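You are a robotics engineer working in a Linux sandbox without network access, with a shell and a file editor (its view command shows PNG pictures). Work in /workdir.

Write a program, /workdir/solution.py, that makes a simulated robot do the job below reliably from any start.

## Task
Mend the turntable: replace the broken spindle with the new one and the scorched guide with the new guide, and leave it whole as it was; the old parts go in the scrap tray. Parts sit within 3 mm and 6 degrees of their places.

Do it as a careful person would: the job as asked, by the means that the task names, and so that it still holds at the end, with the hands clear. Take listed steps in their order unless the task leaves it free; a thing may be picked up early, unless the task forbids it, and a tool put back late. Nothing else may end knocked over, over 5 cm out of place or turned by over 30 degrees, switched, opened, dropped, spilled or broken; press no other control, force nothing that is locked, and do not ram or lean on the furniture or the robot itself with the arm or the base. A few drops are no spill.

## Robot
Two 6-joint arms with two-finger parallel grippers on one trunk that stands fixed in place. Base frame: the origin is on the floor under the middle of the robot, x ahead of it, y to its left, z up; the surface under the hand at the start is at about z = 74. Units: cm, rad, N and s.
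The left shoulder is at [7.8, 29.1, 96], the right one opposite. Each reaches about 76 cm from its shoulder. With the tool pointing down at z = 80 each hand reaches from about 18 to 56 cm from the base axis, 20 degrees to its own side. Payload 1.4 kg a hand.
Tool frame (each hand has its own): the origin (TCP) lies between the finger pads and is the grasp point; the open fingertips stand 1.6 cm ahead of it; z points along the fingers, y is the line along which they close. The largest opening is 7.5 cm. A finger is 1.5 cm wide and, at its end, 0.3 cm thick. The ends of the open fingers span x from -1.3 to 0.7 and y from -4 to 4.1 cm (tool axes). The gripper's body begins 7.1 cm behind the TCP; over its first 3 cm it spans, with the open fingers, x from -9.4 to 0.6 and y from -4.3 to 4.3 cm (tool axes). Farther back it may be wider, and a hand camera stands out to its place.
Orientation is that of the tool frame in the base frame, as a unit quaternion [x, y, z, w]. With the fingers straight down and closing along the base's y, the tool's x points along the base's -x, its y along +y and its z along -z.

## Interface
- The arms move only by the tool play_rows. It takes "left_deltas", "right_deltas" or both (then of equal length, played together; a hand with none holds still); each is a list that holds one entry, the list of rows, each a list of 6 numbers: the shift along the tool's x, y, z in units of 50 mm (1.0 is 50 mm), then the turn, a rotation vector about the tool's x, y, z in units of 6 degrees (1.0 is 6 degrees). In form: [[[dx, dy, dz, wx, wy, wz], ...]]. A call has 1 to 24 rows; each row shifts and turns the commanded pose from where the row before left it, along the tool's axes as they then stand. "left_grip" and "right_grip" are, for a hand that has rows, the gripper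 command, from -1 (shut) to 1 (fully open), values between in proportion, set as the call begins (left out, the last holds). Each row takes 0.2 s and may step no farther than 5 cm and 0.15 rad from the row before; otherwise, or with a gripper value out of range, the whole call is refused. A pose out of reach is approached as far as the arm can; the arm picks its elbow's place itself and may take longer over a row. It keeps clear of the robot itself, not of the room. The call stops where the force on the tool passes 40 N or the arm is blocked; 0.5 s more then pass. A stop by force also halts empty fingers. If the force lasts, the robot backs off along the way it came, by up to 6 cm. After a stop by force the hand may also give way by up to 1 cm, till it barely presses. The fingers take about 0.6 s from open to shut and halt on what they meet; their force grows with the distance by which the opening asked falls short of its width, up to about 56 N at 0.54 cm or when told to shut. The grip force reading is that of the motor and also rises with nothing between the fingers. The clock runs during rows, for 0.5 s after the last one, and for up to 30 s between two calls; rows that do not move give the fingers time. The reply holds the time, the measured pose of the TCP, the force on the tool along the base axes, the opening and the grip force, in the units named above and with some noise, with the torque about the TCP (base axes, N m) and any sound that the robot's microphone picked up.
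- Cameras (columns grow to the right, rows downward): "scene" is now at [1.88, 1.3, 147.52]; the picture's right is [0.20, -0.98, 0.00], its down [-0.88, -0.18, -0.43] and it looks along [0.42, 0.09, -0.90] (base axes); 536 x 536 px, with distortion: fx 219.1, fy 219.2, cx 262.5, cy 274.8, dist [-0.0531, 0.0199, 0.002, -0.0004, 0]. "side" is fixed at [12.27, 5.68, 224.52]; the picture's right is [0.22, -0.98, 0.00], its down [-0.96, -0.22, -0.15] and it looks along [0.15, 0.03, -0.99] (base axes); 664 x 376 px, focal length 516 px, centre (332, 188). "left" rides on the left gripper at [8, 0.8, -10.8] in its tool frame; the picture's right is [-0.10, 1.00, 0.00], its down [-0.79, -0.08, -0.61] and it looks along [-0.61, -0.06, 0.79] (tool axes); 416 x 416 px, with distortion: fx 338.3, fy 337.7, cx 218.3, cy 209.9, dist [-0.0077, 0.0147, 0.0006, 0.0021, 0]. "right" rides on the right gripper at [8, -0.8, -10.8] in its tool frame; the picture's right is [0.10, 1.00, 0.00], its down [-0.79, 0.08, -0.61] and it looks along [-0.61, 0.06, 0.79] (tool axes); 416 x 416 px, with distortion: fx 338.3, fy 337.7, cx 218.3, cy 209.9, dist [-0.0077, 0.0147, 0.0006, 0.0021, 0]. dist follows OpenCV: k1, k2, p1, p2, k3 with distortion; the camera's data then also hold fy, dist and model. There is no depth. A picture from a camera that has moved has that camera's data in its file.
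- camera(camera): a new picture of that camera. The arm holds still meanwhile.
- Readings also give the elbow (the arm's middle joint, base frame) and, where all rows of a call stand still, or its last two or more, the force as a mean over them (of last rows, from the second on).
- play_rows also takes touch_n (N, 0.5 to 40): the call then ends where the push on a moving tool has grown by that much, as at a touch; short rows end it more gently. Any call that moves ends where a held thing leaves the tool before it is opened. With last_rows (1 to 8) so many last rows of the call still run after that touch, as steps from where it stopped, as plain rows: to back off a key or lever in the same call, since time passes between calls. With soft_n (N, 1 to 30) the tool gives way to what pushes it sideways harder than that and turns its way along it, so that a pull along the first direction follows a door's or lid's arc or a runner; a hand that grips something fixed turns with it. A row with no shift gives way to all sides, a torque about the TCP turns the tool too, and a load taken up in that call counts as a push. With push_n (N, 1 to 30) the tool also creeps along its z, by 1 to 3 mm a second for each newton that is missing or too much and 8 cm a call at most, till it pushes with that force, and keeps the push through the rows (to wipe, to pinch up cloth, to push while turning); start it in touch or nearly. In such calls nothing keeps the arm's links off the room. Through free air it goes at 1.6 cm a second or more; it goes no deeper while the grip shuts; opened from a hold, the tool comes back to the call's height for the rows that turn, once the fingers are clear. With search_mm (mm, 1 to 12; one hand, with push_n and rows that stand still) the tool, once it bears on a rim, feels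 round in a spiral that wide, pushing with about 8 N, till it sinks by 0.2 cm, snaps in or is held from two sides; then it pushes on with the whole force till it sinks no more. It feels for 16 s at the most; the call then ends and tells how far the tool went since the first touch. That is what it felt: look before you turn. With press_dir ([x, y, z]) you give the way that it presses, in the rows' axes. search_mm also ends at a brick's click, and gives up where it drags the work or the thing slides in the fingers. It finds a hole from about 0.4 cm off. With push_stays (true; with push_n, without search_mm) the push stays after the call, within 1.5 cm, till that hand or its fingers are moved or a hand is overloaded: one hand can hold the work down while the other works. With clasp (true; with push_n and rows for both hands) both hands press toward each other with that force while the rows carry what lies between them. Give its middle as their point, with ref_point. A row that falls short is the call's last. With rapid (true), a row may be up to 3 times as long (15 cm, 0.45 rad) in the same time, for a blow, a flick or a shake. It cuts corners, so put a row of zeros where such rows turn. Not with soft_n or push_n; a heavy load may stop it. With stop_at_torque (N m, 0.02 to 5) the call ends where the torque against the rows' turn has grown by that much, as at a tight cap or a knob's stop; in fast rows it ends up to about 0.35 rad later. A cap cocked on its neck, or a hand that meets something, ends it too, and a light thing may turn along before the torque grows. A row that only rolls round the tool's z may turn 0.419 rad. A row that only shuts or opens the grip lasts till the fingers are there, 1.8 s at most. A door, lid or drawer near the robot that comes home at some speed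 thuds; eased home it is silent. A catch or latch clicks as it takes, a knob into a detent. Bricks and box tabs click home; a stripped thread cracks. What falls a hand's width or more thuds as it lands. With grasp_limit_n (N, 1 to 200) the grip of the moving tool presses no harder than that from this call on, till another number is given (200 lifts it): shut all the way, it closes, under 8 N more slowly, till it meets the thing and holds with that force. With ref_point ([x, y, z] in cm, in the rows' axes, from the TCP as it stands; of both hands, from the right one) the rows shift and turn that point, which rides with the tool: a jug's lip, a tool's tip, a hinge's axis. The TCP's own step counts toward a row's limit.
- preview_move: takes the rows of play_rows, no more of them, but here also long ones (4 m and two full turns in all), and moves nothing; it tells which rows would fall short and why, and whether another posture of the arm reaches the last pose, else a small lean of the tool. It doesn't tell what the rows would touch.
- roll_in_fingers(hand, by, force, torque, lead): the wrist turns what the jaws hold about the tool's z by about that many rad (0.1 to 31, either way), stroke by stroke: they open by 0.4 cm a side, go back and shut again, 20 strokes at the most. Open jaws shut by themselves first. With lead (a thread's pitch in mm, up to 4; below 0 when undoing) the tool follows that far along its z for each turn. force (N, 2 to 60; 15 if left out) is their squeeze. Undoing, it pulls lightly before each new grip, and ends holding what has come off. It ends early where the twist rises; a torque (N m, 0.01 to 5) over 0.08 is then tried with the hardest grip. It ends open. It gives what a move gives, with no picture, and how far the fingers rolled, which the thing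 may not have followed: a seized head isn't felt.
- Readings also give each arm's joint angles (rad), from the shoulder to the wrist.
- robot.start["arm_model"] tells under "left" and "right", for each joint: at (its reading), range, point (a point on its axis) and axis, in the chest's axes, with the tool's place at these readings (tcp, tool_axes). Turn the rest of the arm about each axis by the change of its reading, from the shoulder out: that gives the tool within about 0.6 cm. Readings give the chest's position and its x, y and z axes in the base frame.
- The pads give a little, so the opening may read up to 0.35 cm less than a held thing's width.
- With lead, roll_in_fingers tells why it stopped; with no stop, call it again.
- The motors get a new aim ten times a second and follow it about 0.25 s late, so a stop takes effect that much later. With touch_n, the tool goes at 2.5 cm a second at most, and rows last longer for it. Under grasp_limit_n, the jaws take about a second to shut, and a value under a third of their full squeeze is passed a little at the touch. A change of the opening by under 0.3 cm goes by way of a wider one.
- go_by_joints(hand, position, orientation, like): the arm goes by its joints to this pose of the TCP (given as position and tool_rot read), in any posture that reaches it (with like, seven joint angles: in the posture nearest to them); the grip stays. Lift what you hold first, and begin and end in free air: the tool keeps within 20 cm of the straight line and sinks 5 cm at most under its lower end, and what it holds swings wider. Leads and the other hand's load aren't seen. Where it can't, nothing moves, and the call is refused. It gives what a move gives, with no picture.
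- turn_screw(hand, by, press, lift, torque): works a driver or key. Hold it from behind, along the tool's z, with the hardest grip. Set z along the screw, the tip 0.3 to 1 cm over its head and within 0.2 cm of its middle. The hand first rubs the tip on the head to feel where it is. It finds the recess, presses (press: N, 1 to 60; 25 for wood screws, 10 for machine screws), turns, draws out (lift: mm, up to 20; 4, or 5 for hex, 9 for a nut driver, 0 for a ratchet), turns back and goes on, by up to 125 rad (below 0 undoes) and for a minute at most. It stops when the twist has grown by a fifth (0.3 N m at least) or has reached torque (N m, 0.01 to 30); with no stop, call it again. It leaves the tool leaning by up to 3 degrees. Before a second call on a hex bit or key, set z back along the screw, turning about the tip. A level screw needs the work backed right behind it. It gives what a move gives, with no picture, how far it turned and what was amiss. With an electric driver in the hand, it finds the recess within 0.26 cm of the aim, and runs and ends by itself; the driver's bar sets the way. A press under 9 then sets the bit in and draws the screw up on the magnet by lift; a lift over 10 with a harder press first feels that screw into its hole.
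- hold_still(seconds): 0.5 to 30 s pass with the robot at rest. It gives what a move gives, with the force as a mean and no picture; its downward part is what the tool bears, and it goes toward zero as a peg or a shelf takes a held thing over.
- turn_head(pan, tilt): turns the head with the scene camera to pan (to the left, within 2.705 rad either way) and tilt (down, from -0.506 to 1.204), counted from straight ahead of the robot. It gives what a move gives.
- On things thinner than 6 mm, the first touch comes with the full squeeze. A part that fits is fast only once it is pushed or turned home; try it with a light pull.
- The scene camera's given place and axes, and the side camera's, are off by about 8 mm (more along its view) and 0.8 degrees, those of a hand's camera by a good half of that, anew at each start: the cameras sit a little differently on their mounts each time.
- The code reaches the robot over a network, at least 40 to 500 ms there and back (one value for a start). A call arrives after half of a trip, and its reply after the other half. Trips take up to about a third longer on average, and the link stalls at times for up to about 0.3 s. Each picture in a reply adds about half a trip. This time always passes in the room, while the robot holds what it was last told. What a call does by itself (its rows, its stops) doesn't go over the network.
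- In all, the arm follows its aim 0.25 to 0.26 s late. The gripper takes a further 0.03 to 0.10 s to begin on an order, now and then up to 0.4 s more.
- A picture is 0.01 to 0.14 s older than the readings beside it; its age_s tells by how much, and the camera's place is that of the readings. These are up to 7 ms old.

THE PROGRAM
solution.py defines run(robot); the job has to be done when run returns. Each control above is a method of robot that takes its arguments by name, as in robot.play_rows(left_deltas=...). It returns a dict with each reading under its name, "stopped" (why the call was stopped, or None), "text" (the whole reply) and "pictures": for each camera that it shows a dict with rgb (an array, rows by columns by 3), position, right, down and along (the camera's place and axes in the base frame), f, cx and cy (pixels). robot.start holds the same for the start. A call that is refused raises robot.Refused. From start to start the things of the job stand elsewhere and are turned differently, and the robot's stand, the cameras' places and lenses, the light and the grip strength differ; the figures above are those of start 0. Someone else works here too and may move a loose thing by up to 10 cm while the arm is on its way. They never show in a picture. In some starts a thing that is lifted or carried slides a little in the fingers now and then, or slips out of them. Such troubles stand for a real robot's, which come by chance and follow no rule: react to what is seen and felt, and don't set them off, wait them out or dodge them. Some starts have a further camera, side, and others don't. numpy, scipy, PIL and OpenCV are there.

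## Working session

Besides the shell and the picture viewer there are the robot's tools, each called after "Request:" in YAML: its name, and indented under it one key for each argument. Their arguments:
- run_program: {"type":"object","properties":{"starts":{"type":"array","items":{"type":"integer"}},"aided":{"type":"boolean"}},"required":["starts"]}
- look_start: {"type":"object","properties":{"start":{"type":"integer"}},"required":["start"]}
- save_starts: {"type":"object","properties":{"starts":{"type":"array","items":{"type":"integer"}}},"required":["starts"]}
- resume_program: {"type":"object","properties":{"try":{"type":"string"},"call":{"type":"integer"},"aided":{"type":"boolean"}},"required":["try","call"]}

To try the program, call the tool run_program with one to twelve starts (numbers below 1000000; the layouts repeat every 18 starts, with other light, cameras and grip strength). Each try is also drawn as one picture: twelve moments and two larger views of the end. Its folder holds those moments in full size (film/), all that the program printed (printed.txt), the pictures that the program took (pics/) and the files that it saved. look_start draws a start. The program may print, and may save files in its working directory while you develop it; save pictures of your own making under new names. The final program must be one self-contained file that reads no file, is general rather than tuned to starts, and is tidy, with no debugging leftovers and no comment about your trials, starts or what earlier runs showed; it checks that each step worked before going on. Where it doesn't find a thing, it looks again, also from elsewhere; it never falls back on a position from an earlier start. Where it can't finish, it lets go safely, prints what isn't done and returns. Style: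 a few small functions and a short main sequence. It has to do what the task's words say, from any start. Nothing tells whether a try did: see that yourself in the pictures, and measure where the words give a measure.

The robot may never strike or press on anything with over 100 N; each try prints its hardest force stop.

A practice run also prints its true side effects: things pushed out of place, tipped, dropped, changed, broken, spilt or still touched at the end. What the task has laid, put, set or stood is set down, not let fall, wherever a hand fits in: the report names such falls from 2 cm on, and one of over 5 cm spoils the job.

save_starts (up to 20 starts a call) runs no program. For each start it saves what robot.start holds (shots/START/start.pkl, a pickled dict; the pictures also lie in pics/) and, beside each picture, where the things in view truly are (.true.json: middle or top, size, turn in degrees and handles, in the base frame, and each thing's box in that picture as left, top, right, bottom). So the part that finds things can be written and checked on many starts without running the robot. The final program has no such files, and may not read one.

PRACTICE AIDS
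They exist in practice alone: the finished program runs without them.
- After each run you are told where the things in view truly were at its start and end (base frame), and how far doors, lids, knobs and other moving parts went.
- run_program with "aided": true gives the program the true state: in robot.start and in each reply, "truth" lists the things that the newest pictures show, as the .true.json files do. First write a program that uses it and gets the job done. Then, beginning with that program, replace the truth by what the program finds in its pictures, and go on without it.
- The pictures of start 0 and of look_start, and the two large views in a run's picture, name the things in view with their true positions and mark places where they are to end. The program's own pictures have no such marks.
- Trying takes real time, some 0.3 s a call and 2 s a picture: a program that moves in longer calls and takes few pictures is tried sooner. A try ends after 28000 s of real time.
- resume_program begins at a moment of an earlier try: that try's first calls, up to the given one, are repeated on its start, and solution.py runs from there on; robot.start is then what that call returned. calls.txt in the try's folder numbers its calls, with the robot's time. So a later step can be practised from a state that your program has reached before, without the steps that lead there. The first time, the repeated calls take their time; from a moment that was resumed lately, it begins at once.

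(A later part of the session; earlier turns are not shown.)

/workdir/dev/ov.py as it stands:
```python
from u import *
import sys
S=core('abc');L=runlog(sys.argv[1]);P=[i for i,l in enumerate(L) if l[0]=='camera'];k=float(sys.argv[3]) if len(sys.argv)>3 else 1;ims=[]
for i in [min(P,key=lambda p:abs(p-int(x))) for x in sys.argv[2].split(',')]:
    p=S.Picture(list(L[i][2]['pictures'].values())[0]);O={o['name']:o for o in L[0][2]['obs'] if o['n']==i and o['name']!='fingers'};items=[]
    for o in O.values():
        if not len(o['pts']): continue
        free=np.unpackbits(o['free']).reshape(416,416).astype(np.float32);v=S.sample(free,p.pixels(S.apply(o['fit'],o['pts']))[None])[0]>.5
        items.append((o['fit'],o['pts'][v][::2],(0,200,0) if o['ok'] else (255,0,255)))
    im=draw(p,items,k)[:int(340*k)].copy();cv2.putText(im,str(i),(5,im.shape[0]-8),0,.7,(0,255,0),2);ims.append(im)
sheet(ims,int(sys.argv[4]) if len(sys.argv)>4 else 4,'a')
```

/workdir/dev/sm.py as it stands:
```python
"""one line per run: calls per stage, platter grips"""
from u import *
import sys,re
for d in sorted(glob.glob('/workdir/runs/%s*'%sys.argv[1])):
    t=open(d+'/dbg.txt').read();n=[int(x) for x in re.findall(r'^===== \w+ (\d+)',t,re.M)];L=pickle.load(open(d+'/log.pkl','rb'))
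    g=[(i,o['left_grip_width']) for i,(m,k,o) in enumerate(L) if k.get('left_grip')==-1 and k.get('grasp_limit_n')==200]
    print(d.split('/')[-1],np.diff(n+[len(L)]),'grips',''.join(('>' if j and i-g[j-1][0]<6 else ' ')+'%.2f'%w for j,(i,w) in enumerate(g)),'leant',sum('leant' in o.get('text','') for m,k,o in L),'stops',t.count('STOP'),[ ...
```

Request:
run_program:
  starts: [111,112,113,114,115,116,117,118,119,120,121,122]
  aided: true

```text
start 111: the program ran to its end; ended at 690 s after 340 calls; force stops 0; side effects: none; picture: runs/046_start111/film.png
truly, at the start (base frame, cm): new guide middle [42.5, 36.9, 74.7], turned -68.0 degrees; glass platter middle [43.0, 3.0, 81.1], turned -90.0 degrees; new spindle middle [28.1, -14.2, 75.4], turned -11.0 degrees; scrap top [49.5, -29.0, 74.4], turned -90.0 degrees; drilled block middle [31.5, -22.0, 74.8], turned -90.0 degrees; first new guide wheel middle [45.5, 29.4, 74.7], turned to -0.0 degrees (shut 0.0, open 360.0); scrap tray middle [49.5, -29.0, 75.5], turned -90.0 degrees
truly, at the end (base frame, cm): new guide middle [42.9, 3.1, 79.2], turned -40.0 degrees; glass platter middle [42.8, 3.0, 81.1], turned -88.0 degrees; new spindle middle [43.0, 2.8, 79.0], turned -90.0 degrees; broken spindle middle [50.2, -29.3, 75.8], turned -93.0 degrees; scorched guide middle [49.7, -28.5, 75.1], turned -44.0 degrees; scrap top [49.5, -29.0, 74.4], turned -90.0 degrees; third scorched guide wheel middle [42.0, -30.6, 75.1], turned to 2.5 degrees (shut 0.0, open 360.0); drilled block middle [31.5, -22.0, 74.8], turned -90.0 degrees; scrap tray middle [49.5, -29.0, 75.5], turned -90.0 degrees; first scorched guide wheel middle [55.5, -34.1, 75.1], turned to -5.5 degrees (shut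 0.0, open 360.0); second scorched guide wheel middle [51.7, -20.7, 75.1], turned to 4.2 degrees (shut 0.0, open 360.0)
truly, parts that move: first new guide wheel turns from 0 (shut) to 360 (open) degrees: -0 at the start, -1.2 to -0 on the way, -0.5 at the end; third new guide wheel turns from 0 (shut) to 360 (open) degrees: -0 at the start, -0 to 1.6 on the way, 1.6 at the end; second new guide wheel turns from 0 (shut) to 360 (open) degrees: -0 at the start, -0.7 to -0 on the way, -0.7 at the end; third scorched guide wheel turns from 0 (shut) to 360 (open) degrees: 3.9 at the start, 2.5 to 3.9 on the way, 2.5 at the end; first scorched guide wheel turns from 0 (shut) to 360 (open) degrees: -5.8 at the start, -5.8 to -5.5 on the way, -5.5 at the end; second scorched guide wheel turns from 0 (shut) to 360 (open) degrees: 3.5 at the start, 3.5 to 6.7 on the way, 4.2 at the end

start 112: the program ran to its end; ended at 722 s after 402 calls; force stops 0; side effects: none; picture: runs/046_start112/film.png
truly, at the start (base frame, cm): new guide middle [52.1, 22.5, 74.7], turned -71.0 degrees; glass platter middle [48.0, -7.0, 81.1], turned -90.0 degrees; new spindle middle [31.6, -26.2, 75.4], turned -121.0 degrees; scrap top [54.5, -39.0, 74.4], turned -90.0 degrees; drilled block middle [36.5, -32.0, 74.8], turned -90.0 degrees; first new guide wheel middle [54.6, 14.9, 74.7], turned to -0.0 degrees (shut 0.0, open 360.0); scrap tray middle [54.5, -39.0, 75.5], turned -90.0 degrees
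truly, at the end (base frame, cm): new guide middle [48.1, -7.1, 79.2], turned -40.0 degrees; glass platter middle [48.2, -7.1, 81.1], turned -89.0 degrees; new spindle middle [48.0, -7.2, 79.0], turned -90.0 degrees; broken spindle middle [55.2, -39.0, 75.8], turned -92.0 degrees; scorched guide middle [54.9, -38.7, 75.1], turned -60.0 degrees; scrap top [54.5, -39.0, 74.4], turned -90.0 degrees; drilled block middle [36.5, -32.0, 74.8], turned -90.0 degrees; third scorched guide wheel middle [46.9, -38.7, 75.1], turned to -17.2 degrees (shut 0.0, open 360.0); scrap tray middle [54.5, -39.0, 75.5], turned -90.0 degrees; first scorched guide wheel middle [59.0, -45.6, 75.1], turned to 82.9 degrees (shut 0.0, open 360.0); second scorched guide wheel middle [58.9, -31.7, 75.1], turned to -12.4 degrees (shut 0.0, open 360.0)
truly, parts that move: first new guide wheel turns from 0 (shut) to 360 (open) degrees: -0 at the start, -0 to 0.5 on the way, 0.5 at the end; third new guide wheel turns from 0 (shut) to 360 (open) degrees: -0 at the start, -1.7 to 0.5 on the way, -1.7 at the end; second new guide wheel turns from 0 (shut) to 360 (open) degrees: -0 at the start, -2.4 to 5.1 on the way, 5.1 at the end; third scorched guide wheel turns from 0 (shut) to 360 (open) degrees: 4.4 at the start, -23.4 to 4.4 on the way, -17.2 at the end; second scorched guide wheel turns from 0 (shut) to 360 (open) degrees: -5 at the start, -15.9 to -5 on the way, -12.4 at the end; first scorched guide wheel turns from 0 (shut) to 360 (open) degrees: -2.2 at the start, -2.2 to 100.9 on the way, 82.9 at the end
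scorched guide: it is not between the fingers; trying again
scorched guide: it has been moved; trying again
scorched guide: it is not between the fingers; trying again

start 113: the program ran to its end; ended at 814 s after 377 calls; force stops 0; side effects: none; picture: runs/046_start113/film.png
truly, at the start (base frame, cm): new guide middle [36.1, 29.0, 74.7], turned -84.0 degrees; glass platter middle [33.0, -2.0, 81.1], turned -90.0 degrees; new spindle middle [21.3, -32.5, 75.4], turned 146.0 degrees; scrap top [39.5, -34.0, 74.4], turned -90.0 degrees; drilled block middle [21.5, -27.0, 74.8], turned -90.0 degrees; first new guide wheel middle [36.9, 21.1, 74.7], turned to 0.0 degrees (shut 0.0, open 360.0); scrap tray middle [39.5, -34.0, 75.5], turned -90.0 degrees; leaflet middle [66.4, 1.4, 87.3], turned -84.0 degrees
truly, at the end (base frame, cm): new guide middle [32.9, -1.9, 79.2], turned -41.0 degrees; glass platter middle [33.0, -1.9, 81.1], turned -90.0 degrees; new spindle middle [33.0, -2.2, 79.1], turned -90.0 degrees; broken spindle middle [40.3, -34.3, 75.8], turned -92.0 degrees; scorched guide middle [39.9, -33.9, 75.1], turned -45.0 degrees; scrap top [39.5, -34.0, 74.4], turned -90.0 degrees; third scorched guide wheel middle [32.1, -36.0, 75.1], turned to 1.9 degrees (shut 0.0, open 360.0); scrap tray middle [39.5, -34.0, 75.5], turned -90.0 degrees; first scorched guide wheel middle [45.5, -39.6, 75.1], turned to 1.3 degrees (shut 0.0, open 360.0); second scorched guide wheel middle [41.9, -26.2, 75.1], turned to -2.6 degrees (shut 0.0, open 360.0); drilled block middle [21.5, -27.0, 74.8], turned -90.0 degrees
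truly, parts that move: first new guide wheel turns from 0 (shut) to 360 (open) degrees: 0 at the start, -0.2 to 0 on the way, -0.2 at the end; third new guide wheel turns from 0 (shut) to 360 (open) degrees: -0 at the start, -0.3 to -0 on the way, -0.3 at the end; second new guide wheel turns from 0 (shut) to 360 (open) degrees: -0 at the start, -0.3 to -0 on the way, -0.3 at the end; third scorched guide wheel turns from 0 (shut) to 360 (open) degrees: -0.3 at the start, -0.3 to 1.9 on the way, 1.9 at the end; second scorched guide wheel turns from 0 (shut) to 360 (open) degrees: -1 at the start, -2.6 to -1 on the way, -2.6 at the end; first scorched guide wheel turns from 0 (shut) to 360 (open) degrees: -0.4 at the start, -0.4 to 1.3 on the way, 1.3 at the end

start 114: the program ran to its end; ended at 581 s after 289 calls; force stops 0; side effects: none; picture: runs/046_start114/film.png
truly, at the start (base frame, cm): new guide middle [44.3, 31.7, 74.7], turned -80.0 degrees; glass platter middle [43.0, -2.0, 81.1], turned -90.0 degrees; new spindle middle [24.8, -23.4, 75.4], turned 97.0 degrees; scorched guide middle [43.0, -2.0, 79.2], turned -40.0 degrees; scrap top [49.5, -34.0, 74.4], turned -90.0 degrees; drilled block middle [31.5, -27.0, 74.8], turned -90.0 degrees; scrap tray middle [49.5, -34.0, 75.5], turned -90.0 degrees; first new guide wheel middle [45.7, 23.8, 74.7], turned to 0.0 degrees (shut 0.0, open 360.0)
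truly, at the end (base frame, cm): new guide middle [43.1, -2.0, 79.2], turned -40.0 degrees; glass platter middle [42.9, -2.0, 81.1], turned -90.0 degrees; new spindle middle [43.0, -2.2, 79.0], turned -92.0 degrees; broken spindle middle [50.6, -34.5, 75.8], turned -92.0 degrees; scorched guide middle [50.1, -33.6, 75.1], turned -45.0 degrees; scrap top [49.5, -34.0, 74.4], turned -90.0 degrees; third scorched guide wheel middle [42.3, -35.6, 75.1], turned to -6.1 degrees (shut 0.0, open 360.0); drilled block middle [31.5, -27.0, 74.8], turned -90.0 degrees; scrap tray middle [49.5, -34.0, 75.5], turned -90.0 degrees; first scorched guide wheel middle [55.7, -39.3, 75.1], turned to -2.9 degrees (shut 0.0, open 360.0); second scorched guide wheel middle [52.2, -25.9, 75.1], turned to 1.1 degrees (shut 0.0, open 360.0)
truly, parts that move: first new guide wheel turns from 0 (shut) to 360 (open) degrees: 0 at the start, -0.2 to 0.1 on the way, 0.1 at the end; third new guide wheel turns from 0 (shut) to 360 (open) degrees: -0 at the start, -0 to 0.7 on the way, 0.7 at the end; second new guide wheel turns from 0 (shut) to 360 (open) degrees: -0 at the start, -0.3 to -0 on the way, -0.3 at the end; third scorched guide wheel turns from 0 (shut) to 360 (open) degrees: -4.8 at the start, -6.1 to -4.8 on the way, -6.1 at the end; first scorched guide wheel turns from 0 (shut) to 360 (open) degrees: 1.4 at the start, -2.9 to 1.4 on the way, -2.9 at the end; second scorched guide wheel turns from 0 (shut) to 360 (open) degrees: -1.9 at the start, -1.9 to 1.1 on the way, 1.1 at the end

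start 115: the program ran to its end; ended at 559 s after 278 calls; force stops 0; side effects: none; picture: runs/046_start115/film.png
truly, at the start (base frame, cm): new guide middle [43.3, 41.2, 74.7], turned -71.0 degrees; glass platter middle [43.0, 13.0, 81.1], turned -90.0 degrees; new spindle middle [33.7, -23.4, 75.4], turned 0.0 degrees; scorched guide middle [43.0, 13.0, 79.2], turned -40.0 degrees; scrap top [49.5, -19.0, 74.4], turned -90.0 degrees; drilled block middle [31.5, -12.0, 74.8], turned -90.0 degrees; first new guide wheel middle [45.9, 33.7, 74.7], turned to -0.0 degrees (shut 0.0, open 360.0); scrap tray middle [49.5, -19.0, 75.5], turned -90.0 degrees
truly, at the end (base frame, cm): new guide middle [43.0, 13.0, 79.2], turned -40.0 degrees; glass platter middle [43.1, 12.8, 81.1], turned -89.0 degrees; new spindle middle [43.0, 12.8, 79.0], turned -90.0 degrees; broken spindle middle [50.1, -19.2, 75.8], turned -90.0 degrees; scorched guide middle [50.0, -19.0, 75.1], turned -46.0 degrees; scrap top [49.5, -19.0, 74.4], turned -90.0 degrees; third scorched guide wheel middle [42.3, -21.0, 75.1], turned to -22.6 degrees (shut 0.0, open 360.0); scrap tray middle [49.5, -19.0, 75.5], turned -90.0 degrees; first scorched guide wheel middle [55.6, -24.8, 75.1], turned to 3.8 degrees (shut 0.0, open 360.0); drilled block middle [31.5, -12.0, 74.8], turned -90.0 degrees; second scorched guide wheel middle [52.2, -11.3, 75.1], turned to 12.5 degrees (shut 0.0, open 360.0)
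truly, parts that move: first new guide wheel turns from 0 (shut) to 360 (open) degrees: -0 at the start, -0 to 3 on the way, 3 at the end; third new guide wheel turns from 0 (shut) to 360 (open) degrees: -0 at the start, -0 to 1.5 on the way, 1.5 at the end; second new guide wheel turns from 0 (shut) to 360 (open) degrees: -0 at the start, -1.8 to -0 on the way, -1.7 at the end; third scorched guide wheel turns from 0 (shut) to 360 (open) degrees: -21.7 at the start, -22.6 to -21.7 on the way, -22.6 at the end; first scorched guide wheel turns from 0 (shut) to 360 (open) degrees: 0.4 at the start, 0.4 to 3.8 on the way, 3.8 at the end; second scorched guide wheel turns from 0 (shut) to 360 (open) degrees: 9.5 at the start, 9.5 to 12.5 on the way, 12.5 at the end

start 116: the program ran to its end; ended at 702 s after 318 calls; force stops 0; side effects: none; picture: runs/046_start116/film.png
truly, at the start (base frame, cm): new guide middle [44.6, 26.1, 74.7], turned -39.0 degrees; glass platter middle [38.0, -7.0, 81.1], turned -90.0 degrees; new spindle middle [25.4, -26.6, 75.4], turned -170.0 degrees; scrap top [44.5, -39.0, 74.4], turned -90.0 degrees; drilled block middle [26.5, -32.0, 74.8], turned -90.0 degrees; third new guide wheel middle [37.2, 23.2, 74.7], turned to -0.0 degrees (shut 0.0, open 360.0); scrap tray middle [44.5, -39.0, 75.5], turned -90.0 degrees
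truly, at the end (base frame, cm): new guide middle [37.9, -7.1, 79.2], turned -40.0 degrees; glass platter middle [38.0, -7.1, 81.1], turned -90.0 degrees; new spindle middle [38.0, -7.2, 79.0], turned -90.0 degrees; broken spindle middle [45.6, -39.3, 75.8], turned -92.0 degrees; scorched guide middle [45.0, -38.8, 75.1], turned -45.0 degrees; scrap top [44.5, -39.0, 74.4], turned -90.0 degrees; third scorched guide wheel middle [37.2, -40.9, 75.1], turned to -38.6 degrees (shut 0.0, open 360.0); drilled block middle [26.5, -32.0, 74.8], turned -90.0 degrees; scrap tray middle [44.5, -39.0, 75.5], turned -90.0 degrees; second scorched guide wheel middle [47.0, -31.1, 75.1], turned to 13.6 degrees (shut 0.0, open 360.0); first scorched guide wheel middle [50.6, -44.4, 75.1], turned to 9.9 degrees (shut 0.0, open 360.0)
truly, parts that move: third new guide wheel turns from 0 (shut) to 360 (open) degrees: -0 at the start, -0 to 1.4 on the way, 0.1 at the end; first new guide wheel turns from 0 (shut) to 360 (open) degrees: 0 at the start, -5.2 to 0 on the way, -4.4 at the end; second new guide wheel turns from 0 (shut) to 360 (open) degrees: -0 at the start, -6.4 to -0 on the way, -5.9 at the end; third scorched guide wheel turns from 0 (shut) to 360 (open) degrees: -39.1 at the start, -39.1 to -38.6 on the way, -38.6 at the end; second scorched guide wheel turns from 0 (shut) to 360 (open) degrees: 11.6 at the start, 11.6 to 13.6 on the way, 13.6 at the end; first scorched guide wheel turns from 0 (shut) to 360 (open) degrees: 6 at the start, 6 to 9.9 on the way, 9.9 at the end
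new guide: it is not between the fingers; trying again

start 117: the program ran to its end; ended at 492 s after 273 calls; force stops 0; side effects: none; picture: runs/046_start117/film.png
truly, at the start (base frame, cm): new guide middle [44.1, 22.2, 74.7], turned -64.0 degrees; glass platter middle [43.0, -7.0, 81.1], turned -90.0 degrees; new spindle middle [31.1, -40.5, 75.4], turned -85.0 degrees; scorched guide middle [43.0, -7.0, 79.2], turned -40.0 degrees; scrap top [49.5, -39.0, 74.4], turned -90.0 degrees; drilled block middle [31.5, -32.0, 74.8], turned -90.0 degrees; third new guide wheel middle [36.1, 22.7, 74.7], turned to -0.0 degrees (shut 0.0, open 360.0); second new guide wheel middle [48.6, 28.8, 74.7], turned to -0.0 degrees (shut 0.0, open 360.0); scrap tray middle [49.5, -39.0, 75.5], turned -90.0 degrees; first new guide wheel middle [47.6, 15.0, 74.7], turned to -0.0 degrees (shut 0.0, open 360.0)
truly, at the end (base frame, cm): new guide middle [42.9, -7.0, 79.2], turned -40.0 degrees; glass platter middle [42.9, -7.2, 81.1], turned -91.0 degrees; new spindle middle [43.0, -7.2, 79.0], turned -90.0 degrees; broken spindle middle [50.0, -39.2, 75.8], turned -93.0 degrees; scorched guide middle [50.4, -38.8, 75.1], turned -45.0 degrees; scrap top [49.5, -39.0, 74.4], turned -90.0 degrees; third scorched guide wheel middle [42.6, -41.0, 75.1], turned to -3.4 degrees (shut 0.0, open 360.0); drilled block middle [31.5, -32.0, 74.8], turned -90.0 degrees; scrap tray middle [49.5, -39.0, 75.5], turned -90.0 degrees; second scorched guide wheel middle [52.4, -31.1, 75.1], turned to -5.4 degrees (shut 0.0, open 360.0); first scorched guide wheel middle [56.0, -44.5, 75.1], turned to 1.1 degrees (shut 0.0, open 360.0)
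truly, parts that move: third new guide wheel turns from 0 (shut) to 360 (open) degrees: -0 at the start, -1.3 to -0 on the way, -1.3 at the end; second new guide wheel turns from 0 (shut) to 360 (open) degrees: -0 at the start, -4.4 to -0 on the way, -4.3 at the end; first new guide wheel turns from 0 (shut) to 360 (open) degrees: -0 at the start, -0 to 0.5 on the way, 0.5 at the end; third scorched guide wheel turns from 0 (shut) to 360 (open) degrees: -3 at the start, -3.4 to -3 on the way, -3.4 at the end; second scorched guide wheel turns from 0 (shut) to 360 (open) degrees: -8.6 at the start, -10.8 to -5.4 on the way, -5.4 at the end; first scorched guide wheel turns from 0 (shut) to 360 (open) degrees: 1.1 at the start, 1.1 to 1.1 on the way, 1.1 at the end

start 118: the program ran to its end; ended at 638 s after 319 calls; force stops 0; side effects: none; picture: runs/046_start118/film.png
truly, at the start (base frame, cm): new guide middle [46.1, 42.0, 74.7], turned -66.0 degrees; glass platter middle [48.0, 13.0, 81.1], turned -90.0 degrees; new spindle middle [31.5, -14.1, 75.2], turned -95.0 degrees; scrap top [54.5, -19.0, 74.4], turned -90.0 degrees; drilled block middle [36.2, -15.4, 74.8], turned -92.0 degrees; first new guide wheel middle [49.4, 34.7, 74.7], turned to 0.0 degrees (shut 0.0, open 360.0); third new guide wheel middle [38.1, 42.8, 74.7], turned to -0.0 degrees (shut 0.0, open 360.0); second new guide wheel middle [50.8, 48.4, 74.7], turned to -0.0 degrees (shut 0.0, open 360.0); scrap tray middle [54.5, -19.0, 75.5], turned -90.0 degrees
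truly, at the end (base frame, cm): new guide middle [48.0, 13.0, 79.2], turned -40.0 degrees; glass platter middle [47.8, 13.0, 81.1], turned -90.0 degrees; broken spindle middle [55.6, -18.6, 75.8], turned -92.0 degrees; scorched guide middle [55.3, -18.7, 75.1], turned -46.0 degrees; scrap top [54.5, -19.0, 74.4], turned -90.0 degrees; third scorched guide wheel middle [47.6, -20.7, 75.1], turned to -5.0 degrees (shut 0.0, open 360.0); drilled block middle [36.2, -15.4, 74.8], turned -92.0 degrees; scrap tray middle [54.5, -19.0, 75.5], turned -90.0 degrees; first scorched guide wheel middle [60.9, -24.4, 75.1], turned to 14.5 degrees (shut 0.0, open 360.0)
truly, parts that move: first new guide wheel turns from 0 (shut) to 360 (open) degrees: 0 at the start, 0 to 2.5 on the way, 2.5 at the end; third new guide wheel turns from 0 (shut) to 360 (open) degrees: -0 at the start, -0 to 2.2 on the way, 2.1 at the end; second new guide wheel turns from 0 (shut) to 360 (open) degrees: -0 at the start, -1.9 to -0 on the way, -1.9 at the end; third scorched guide wheel turns from 0 (shut) to 360 (open) degrees: -3.8 at the start, -5 to -3.8 on the way, -5 at the end; first scorched guide wheel turns from 0 (shut) to 360 (open) degrees: 5.7 at the start, 5.7 to 14.5 on the way, 14.5 at the end; second scorched guide wheel turns from 0 (shut) to 360 (open) degrees: 6.5 at the start, 4.6 to 7.5 on the way, 4.6 at the end

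start 119: the program ran to its end; ended at 548 s after 313 calls; force stops 0; side effects: none; picture: runs/046_start119/film.png
truly, at the start (base frame, cm): new guide middle [34.9, 40.6, 74.7], turned -69.0 degrees; glass platter middle [43.0, 8.0, 81.1], turned -90.0 degrees; new spindle middle [30.0, -24.4, 75.4], turned 149.0 degrees; scorched guide middle [43.0, 8.0, 79.2], turned -40.0 degrees; scrap top [49.5, -24.0, 74.4], turned -90.0 degrees; drilled block middle [33.0, -22.6, 74.8], turned -101.0 degrees; first new guide wheel middle [37.8, 33.2, 74.7], turned to 0.0 degrees (shut 0.0, open 360.0); scrap tray middle [49.5, -24.0, 75.5], turned -90.0 degrees
truly, at the end (base frame, cm): new guide middle [43.0, 8.0, 79.2], turned -39.0 degrees; glass platter middle [42.9, 8.1, 81.1], turned -90.0 degrees; new spindle middle [43.0, 7.8, 79.0], turned -90.0 degrees; broken spindle middle [50.2, -23.5, 75.8], turned -89.0 degrees; scorched guide middle [50.0, -23.8, 75.1], turned -45.0 degrees; scrap top [49.5, -24.0, 74.4], turned -90.0 degrees; third scorched guide wheel middle [42.3, -25.8, 75.1], turned to -25.5 degrees (shut 0.0, open 360.0); drilled block middle [33.0, -22.6, 74.8], turned -101.0 degrees; scrap tray middle [49.5, -24.0, 75.5], turned -90.0 degrees; first scorched guide wheel middle [55.7, -29.5, 75.1], turned to -0.3 degrees (shut 0.0, open 360.0); second scorched guide wheel middle [52.1, -16.1, 75.1], turned to 11.4 degrees (shut 0.0, open 360.0)
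truly, parts that move: first new guide wheel turns from 0 (shut) to 360 (open) degrees: 0 at the start, -0.5 to 0.4 on the way, 0.3 at the end; third new guide wheel turns from 0 (shut) to 360 (open) degrees: -0 at the start, -0 to -0 on the way, 0 at the end; second new guide wheel turns from 0 (shut) to 360 (open) degrees: -0 at the start, -0.1 to 1.5 on the way, 1.5 at the end; third scorched guide wheel turns from 0 (shut) to 360 (open) degrees: -25.4 at the start, -25.9 to -25.4 on the way, -25.5 at the end; first scorched guide wheel turns from 0 (shut) to 360 (open) degrees: 0.2 at the start, -0.3 to 2.9 on the way, -0.3 at the end; second scorched guide wheel turns from 0 (shut) to 360 (open) degrees: 11.5 at the start, 11.4 to 11.5 on the way, 11.4 at the end

start 120: the program ran to its end; ended at 571 s after 281 calls; force stops 0; side effects: none; picture: runs/046_start120/film.png
truly, at the start (base frame, cm): new guide middle [41.6, 25.2, 74.7], turned -82.0 degrees; glass platter middle [48.0, -7.0, 81.1], turned -90.0 degrees; new spindle middle [29.2, -25.8, 75.4], turned -58.0 degrees; scrap top [54.5, -39.0, 74.4], turned -90.0 degrees; drilled block middle [36.5, -32.0, 74.8], turned -90.0 degrees; third new guide wheel middle [34.2, 28.2, 74.7], turned to -0.0 degrees (shut 0.0, open 360.0); scrap tray middle [54.5, -39.0, 75.5], turned -90.0 degrees; second new guide wheel middle [47.9, 30.2, 74.7], turned to -0.0 degrees (shut 0.0, open 360.0)
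truly, at the end (base frame, cm): new guide middle [48.1, -6.9, 79.2], turned -40.0 degrees; glass platter middle [48.1, -6.8, 81.1], turned -88.0 degrees; new spindle middle [48.0, -7.2, 79.0], turned -90.0 degrees; broken spindle middle [55.7, -39.2, 75.8], turned -93.0 degrees; scorched guide middle [55.1, -38.7, 75.1], turned -45.0 degrees; scrap top [54.5, -39.0, 74.4], turned -90.0 degrees; drilled block middle [36.5, -32.0, 74.8], turned -90.0 degrees; third scorched guide wheel middle [47.4, -40.8, 75.1], turned to -3.2 degrees (shut 0.0, open 360.0); scrap tray middle [54.5, -39.0, 75.5], turned -90.0 degrees; second scorched guide wheel middle [57.2, -31.0, 75.1], turned to -9.0 degrees (shut 0.0, open 360.0); first scorched guide wheel middle [60.8, -44.3, 75.1], turned to 4.1 degrees (shut 0.0, open 360.0)
truly, parts that move: third new guide wheel turns from 0 (shut) to 360 (open) degrees: -0 at the start, -0 to 2.3 on the way, 2.3 at the end; second new guide wheel turns from 0 (shut) to 360 (open) degrees: -0 at the start, -4.7 to -0 on the way, -4.7 at the end; first new guide wheel turns from 0 (shut) to 360 (open) degrees: 0 at the start, -0.3 to 5.2 on the way, 5.2 at the end; third scorched guide wheel turns from 0 (shut) to 360 (open) degrees: -2.9 at the start, -3.2 to -2.9 on the way, -3.2 at the end; second scorched guide wheel turns from 0 (shut) to 360 (open) degrees: -7.4 at the start, -9.2 to -7.4 on the way, -9 at the end; first scorched guide wheel turns from 0 (shut) to 360 (open) degrees: 4.6 at the start, 4.1 to 4.6 on the way, 4.1 at the end

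start 121: the program ran to its end; ended at 273 s after 123 calls; force stops 0; side effects: none; picture: runs/046_start121/film.png
truly, at the start (base frame, cm): new guide middle [42.5, 39.4, 74.7], turned -57.0 degrees; glass platter middle [43.0, 8.0, 81.1], turned -90.0 degrees; new spindle middle [26.0, -16.7, 75.4], turned 6.0 degrees; scrap top [49.5, -24.0, 74.4], turned -90.0 degrees; drilled block middle [31.5, -17.0, 74.8], turned -90.0 degrees; scrap tray middle [49.5, -24.0, 75.5], turned -90.0 degrees; third new guide wheel middle [34.5, 39.0, 74.7], turned to -0.0 degrees (shut 0.0, open 360.0); first new guide wheel middle [46.9, 32.8, 74.7], turned to 0.0 degrees (shut 0.0, open 360.0)
truly, at the end (base frame, cm): new guide middle [42.5, 39.4, 74.7], turned -57.0 degrees; glass platter middle [43.1, 60.9, 75.2], turned -69.0 degrees; new spindle middle [26.0, -16.7, 75.4], turned 6.0 degrees; broken spindle middle [57.4, -15.0, 75.9], turned 47.0 degrees; scorched guide middle [42.9, 7.8, 79.2], turned -41.0 degrees; scrap top [49.5, -24.0, 74.4], turned -90.0 degrees; second new guide wheel middle [46.1, 46.6, 74.7], turned to -0.0 degrees (shut 0.0, open 360.0); drilled block middle [31.5, -17.0, 74.8], turned -90.0 degrees; scrap tray middle [49.5, -24.0, 75.5], turned -90.0 degrees; third scorched guide wheel middle [35.3, 5.2, 79.2], turned to -14.1 degrees (shut 0.0, open 360.0)
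truly, parts that move: third new guide wheel turns from 0 (shut) to 360 (open) degrees: -0 at the start, -0 to -0 on the way, -0 at the end; first new guide wheel turns from 0 (shut) to 360 (open) degrees: 0 at the start, 0 to 0 on the way, 0 at the end; second new guide wheel turns from 0 (shut) to 360 (open) degrees: -0 at the start, -0 to -0 on the way, -0 at the end; third scorched guide wheel turns from 0 (shut) to 360 (open) degrees: -14.1 at the start, -14.1 to -14.1 on the way, -14.1 at the end; first scorched guide wheel turns from 0 (shut) to 360 (open) degrees: -0.1 at the start, -0.1 to -0.1 on the way, -0.1 at the end; second scorched guide wheel turns from 0 (shut) to 360 (open) degrees: 4.1 at the start, 4.1 to 4.1 on the way, 4.1 at the end
broken spindle: it is not between the fingers; trying again
EXC GiveUp('no hand can take the broken spindle')

start 122: the program ran to its end; ended at 675 s after 364 calls; force stops 0; side effects: none; picture: runs/046_start122/film.png
truly, at the start (base frame, cm): new guide middle [41.1, 33.1, 74.7], turned -84.0 degrees; glass platter middle [43.0, 3.0, 81.1], turned -90.0 degrees; new spindle middle [29.4, -15.5, 75.4], turned 115.0 degrees; scorched guide middle [43.0, 3.0, 79.2], turned -40.0 degrees; scrap top [49.5, -29.0, 74.4], turned -90.0 degrees; third new guide wheel middle [33.8, 36.4, 74.7], turned to -0.0 degrees (shut 0.0, open 360.0); drilled block middle [31.5, -22.0, 74.8], turned -90.0 degrees; second new guide wheel middle [47.6, 37.8, 74.7], turned to -0.0 degrees (shut 0.0, open 360.0); first new guide wheel middle [41.9, 25.2, 74.7], turned to -0.0 degrees (shut 0.0, open 360.0); scrap tray middle [49.5, -29.0, 75.5], turned -90.0 degrees
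truly, at the end (base frame, cm): new guide middle [43.0, 2.8, 79.2], turned -39.0 degrees; glass platter middle [43.1, 3.1, 81.1], turned -89.0 degrees; new spindle middle [43.0, 2.8, 79.0], turned -90.0 degrees; broken spindle middle [50.4, -29.3, 75.8], turned -92.0 degrees; scorched guide middle [50.0, -28.7, 75.1], turned -45.0 degrees; scrap top [49.5, -29.0, 74.4], turned -90.0 degrees; third scorched guide wheel middle [42.3, -30.8, 75.1], turned to -3.5 degrees (shut 0.0, open 360.0); drilled block middle [31.5, -22.0, 74.8], turned -90.0 degrees; scrap tray middle [49.5, -29.0, 75.5], turned -90.0 degrees; first scorched guide wheel middle [55.6, -34.4, 75.1], turned to -0.7 degrees (shut 0.0, open 360.0); second scorched guide wheel middle [52.1, -21.0, 75.1], turned to -4.2 degrees (shut 0.0, open 360.0)
truly, parts that move: third new guide wheel turns from 0 (shut) to 360 (open) degrees: -0 at the start, -0 to 0.6 on the way, 0.6 at the end; second new guide wheel turns from 0 (shut) to 360 (open) degrees: -0 at the start, -0.2 to -0 on the way, -0.2 at the end; first new guide wheel turns from 0 (shut) to 360 (open) degrees: -0 at the start, -0.3 to 1.4 on the way, 1.4 at the end; third scorched guide wheel turns from 0 (shut) to 360 (open) degrees: -1.6 at the start, -3.5 to -1.6 on the way, -3.5 at the end; first scorched guide wheel turns from 0 (shut) to 360 (open) degrees: -0.7 at the start, -0.7 to -0.7 on the way, -0.7 at the end; second scorched guide wheel turns from 0 (shut) to 360 (open) degrees: -1.8 at the start, -4.4 to -0.2 on the way, -4.2 at the end
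```

```bash
cd /workdir/dev && python sm.py 046 | cut -c1-200;  grep -A40 "^#10[0-9] " ../runs/046_start121/dbg.txt | tail -42 | cut -c1-200; python ev.py 046_start112 150 300 | cut -c1-150
```

```text
046_start111 [ 40  39   3 109  81  56  11   2] grips  0.41>0.88>0.43 0.46>0.49 leant 0 stops 0 ['pop', 'snap']
046_start112 [ 39  34   3  65 185  63  12   2] grips  1.04>0.43 0.77>0.42 leant 0 stops 1 ['pop', 'snap']
046_start113 [ 40  30   3 126  81  85  11   2] grips  0.51 0.54 0.77>0.54 leant 0 stops 0 ['pop', 'snap']
046_start114 [39 28  3 73 92 41 12  2] grips  0.48 0.42>0.53 leant 0 stops 0 ['pop', 'snap']
046_start115 [40 30  3 69 78 46 11  2] grips  0.48 0.55 leant 0 stops 0 ['pop', 'snap']
046_start116 [ 40  41   3  70 100  51  12   2] grips  0.45>0.41>1.01>0.50 0.49 leant 0 stops 1 ['pop', 'snap']
046_start117 [39 28  3 71 77 43 11  2] grips  0.48 0.54 leant 0 stops 0 ['pop', 'snap']
046_start118 [ 40  33   3 108  79  44  11   2] grips  0.99>0.70 0.58 leant 0 stops 0 ['pop', 'snap']
046_start119 [40 32  3 74 88 64 11  2] grips  0.46>0.51 0.50 leant 0 stops 0 ['pop', 'snap']
046_start120 [39 28  3 69 81 48 12  2] grips  0.50 0.50 leant 0 stops 0 ['pop', 'snap']
046_start121 [41 43  3 37] grips  0.42>0.45>0.88>0.77>0.42 leant 0 stops 1 ['pop', 'thud']
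046_start122 [ 40  37   3  76  77 119  11   2] grips  0.82>0.43 0.79>0.49 0.59 0.56 leant 0 stops 0 ['pop', 'snap']
#100 t227 r to [41.7  7.6 82.7] err [-0.02 -0.12 -0.09] [-0.   0.3 -0.2] trim 3 Fz -0.6 w 5.6   
   pic 102 r broken spindle OK 0.70/49 chi 3 [42.75  8.15 80.53] yaw -90.0 tilt 0.2 rel [0.06 0.06 1.5 ] TRUE [43.3, 7.8, 79.0] -90.0 0
#103 t231 r to [42.1  8.2 81.1] err [ 0.16 -0.21  0.04] [-0.   0.1 -0.1] trim 3 Fz -0.7 w 5.6   
#104 t233 r to [42.1  8.2 81.1] err [0.23 0.08 0.1 ] [ 0.5 -0.2  0. ] trim 2 Fz -0.2 w 5.6   
#105 t235 r to [42.1  8.2 81.1] err [ 0.09 -0.12  0.02] [ 0.1  0.1 -0. ] trim 3 Fz -0.9 w 5.6   
#107 t240 r to [42.1  8.2 84.1] err [-0.24 -0.23 -0.1 ] [-0.5  0.5 -0.2] trim 3 Fz -0.3 w 3.9   pop
   pic 109 r broken spindle OK 0.86/51 chi 1 [42.46  7.97 83.43] yaw -90.5 tilt 1.9 rel [-0.23 -0.11  4.4 ] TRUE [43.2, 7.6, 82.0] -89.0 0
#111 t249 r to [ 49.3 -24.1  80.8] err [-1.01 -0.16  2.64] [-0.6  2.1  0. ] trim 0 Fz -2.8 w 0.0  STOP stopped in row 24 (right hand): the held thing left the tool; the commanded pose is now the measu
>> broken spindle: it is not between the fingers; trying again
#113 t252 r to [ 48.3 -24.2  83.4] err [-0.03  0.06 -0.  ] [-0.   0.1  0.1] trim 3 Fz -1.8 w 0.0 0  
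#115 t258 r to [ 47.8 -25.4  89.7] err [-0.06  0.3  -0.01] [-0.3  0.1  0.8] trim 3 Fz -0.4 w 5.66   
   pic 117 r broken spindle NO 0.00/0 chi 0 [ 48.88 -24.24  82.78] yaw -90.7 tilt 2.2  TRUE [57.4, -15.0, 75.9] 47.0 58
   pic 117 r broken spindle OK* 0.71/70 chi 17 [ 38.98 -10.84  76.3 ] yaw -96.8 tilt 40.3  TRUE [57.4, -15.0, 75.9] 47.0 58
#118 t265 r to [ 38.1 -24.9 101.2] err [-0.09 -0.09  0.09] [ 0.3 -0.  -0.1] trim 3 Fz 0.4 w 5.66   
   pic 120 r scrap tray OK 0.83/83 chi 2 [ 49.98 -24.05  76.99] yaw -0.6 tilt 0.1  TRUE [49.5, -24.0, 75.5] -90.0 0
#121 t271 r to [ 23.4 -34.7  99.3] err [-0.01  0.05  0.04] [-0.5  0.2  0.2] trim 3 Fz -0.5 w 5.66   
Traceback (most recent call last):
  File "solution.py", line 1830, in run
    try: main(r)
         ~~~~^^^
  File "solution.py", line 1864, in main
    b.stage=i;dprint('=====',steps[i].__name__,len(r.log)-1);steps[i]()
                                                             ~~~~~~~~^^
  File "solution.py", line 1695, in replace_spindle
    self.scrap(self.old_spindle)
    ~~~~~~~~~~^^^^^^^^^^^^^^^^^^
  File "solution.py", line 1669, in scrap
    self.bring(part, lambda _: self.in_tray(part), goals, [self.right, self.left])
    ~~~~~~~~~~^^^^^^^^^^^^^^^^^^^^^^^^^^^^^^^^^^^^^^^^^^^^^^^^^^^^^^^^^^^^^^^^^^^^
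  File "solution.py", line 1605, in bring
    transfer = Transfer(self, part, plan or self.plan_regrasp(part, poses, arms))
                                            ~~~~~~~~~~~~~~~~~^^^^^^^^^^^^^^^^^^^
  File "solution.py", line 1642, in plan_regrasp
    raise GiveUp(f"no hand can take the {part.name}")
<run_path>.GiveUp: no hand can take the broken spindle

>> EXC GiveUp('no hand can take the broken spindle')
150 r scorched guide OK 0.98/58 rel [-0.02 0. 0.43] 80.2 0.5 TRUE [47.9, -7.0, 79.2] -40.0 0
   #158r z84.1 w0.00 STOP stopped in row 13 (right hand): the 
>> scorched guide: it is not between the fingers; trying again
   #161r z90.6 w1.90  
164 r new spindle OK 0.80/88 rel [ 0.16 -0.02 1.4 ] -90.1 1.3 TRUE [48.0, -7.2, 79.0] -90.0 0
164 r scorched guide NO 0.60/78 rel [0.01 0.09 3.49] 80.3 0.7 TRUE [48.0, -7.2, 79.2] -53.0 0
164 r scorched guide OK 0.64/86 rel [-0.13 -0.47 1.75] 77.7 5.8 TRUE [48.0, -7.2, 79.2] -53.0 0
171 r scorched guide NO 0.42/31 rel [-0.13 -0.47 1.75] 77.7 5.8 TRUE [48.0, -7.2, 79.2] -53.0 0
171 r scorched guide OK 0.55/41 rel [-0.11 -0.47 1.7 ] 77.6 5.8 TRUE [48.0, -7.2, 79.2] -53.0 0
175 r scorched guide NO 0.29/18 rel [-0.11 -0.47 1.7 ] 77.6 5.8 TRUE [48.0, -7.2, 79.2] -53.0 0
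>> scorched guide: it has been moved; trying again
180 r scorched guide OK 0.68/99 rel [ 0.02 -0.16 0.67] 74.0 1.2 TRUE [48.0, -7.2, 79.2] -53.0 0
>> scorched guide: it is not between the fingers; trying again
198 r scorched guide OK 0.88/122 rel [0.35 0. 0.51] 67.7 1.1 TRUE [48.3, -6.9, 79.2] -52.0 0
   #211r z84. w0.28  
213 r scorched guide OK 0.95/35 rel [ 0.39 -0.13 3.14] 67.2 1.1 TRUE [48.3, -7.1, 82.0] -52.0 0
217 r scorched guide NO 0.08/3 [ 53.9 -39.32 77.92] 60.6 0.3 TRUE [54.5, -38.8, 77.7] -59.0 2
217 r scorched guide OK 0.86/32 [ 53.83 -39.32 77.99] 60.8 0.8 TRUE [54.5, -38.8, 77.7] -59.0 2
   #221r z83.2 w1.88  
224 r scorched guide NO 0.32/46 [ 54.32 -39.26 75.28] 60.3 0.3 TRUE [54.9, -38.7, 75.1] -60.0 0
224 r scorched guide OK 0.88/132 [ 54.29 -39.19 75.39] 60.3 0.4 TRUE [54.9, -38.7, 75.1] -60.0 0
230 l new guide OK 0.91/120 [51.25 22.45 74.74] 48.9 0.4 TRUE [52.1, 22.5, 74.7] -71.0 0
233 l glass platter OK 0.99/66 [44.46 47.46 76.18] 12.4 0.2 TRUE [45.2, 47.5, 75.2] -79.0 0
   #241l z80.3 w1.95  #252l z79.4 w0.28  
254 l new guide OK 1.00/47 [50.89 22.59 77.49] 48.8 0.3 TRUE [51.8, 22.4, 77.5] -71.0 0
258 r new guide OK 0.84/120 rel [-0.36 -0.14 3.14] 79.3 0.9 TRUE [47.6, -7.1, 82.0] -40.0 1
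268 l new guide OK 0.89/42 rel [ 0.32 -0.04 1.27] 80.4 0.7 TRUE [48.4, -7.0, 80.2] -39.0 0
275 r new guide OK 0.88/122 rel [ 0.29 -0.1 1.31] 80.4 0.5 TRUE [48.3, -7.0, 80.2] -39.0 0
   #279l z87.2 w1.88  
282 r new guide OK 0.96/146 rel [0.11 0.14 0.28] 80.5 0.5 TRUE [48.1, -6.9, 79.2] -39.0 0
   #297l z83.9 w0.28  
299 l new guide OK 0.89/41 rel [0.07 0.15 2.98] 80.3 0.4 TRUE [48.1, -6.9, 81.9] -39.0 0
```

```bash
cd /workdir/dev && python ov.py 046_start121 117,120 1.5 2
```

```text
(no output)
```

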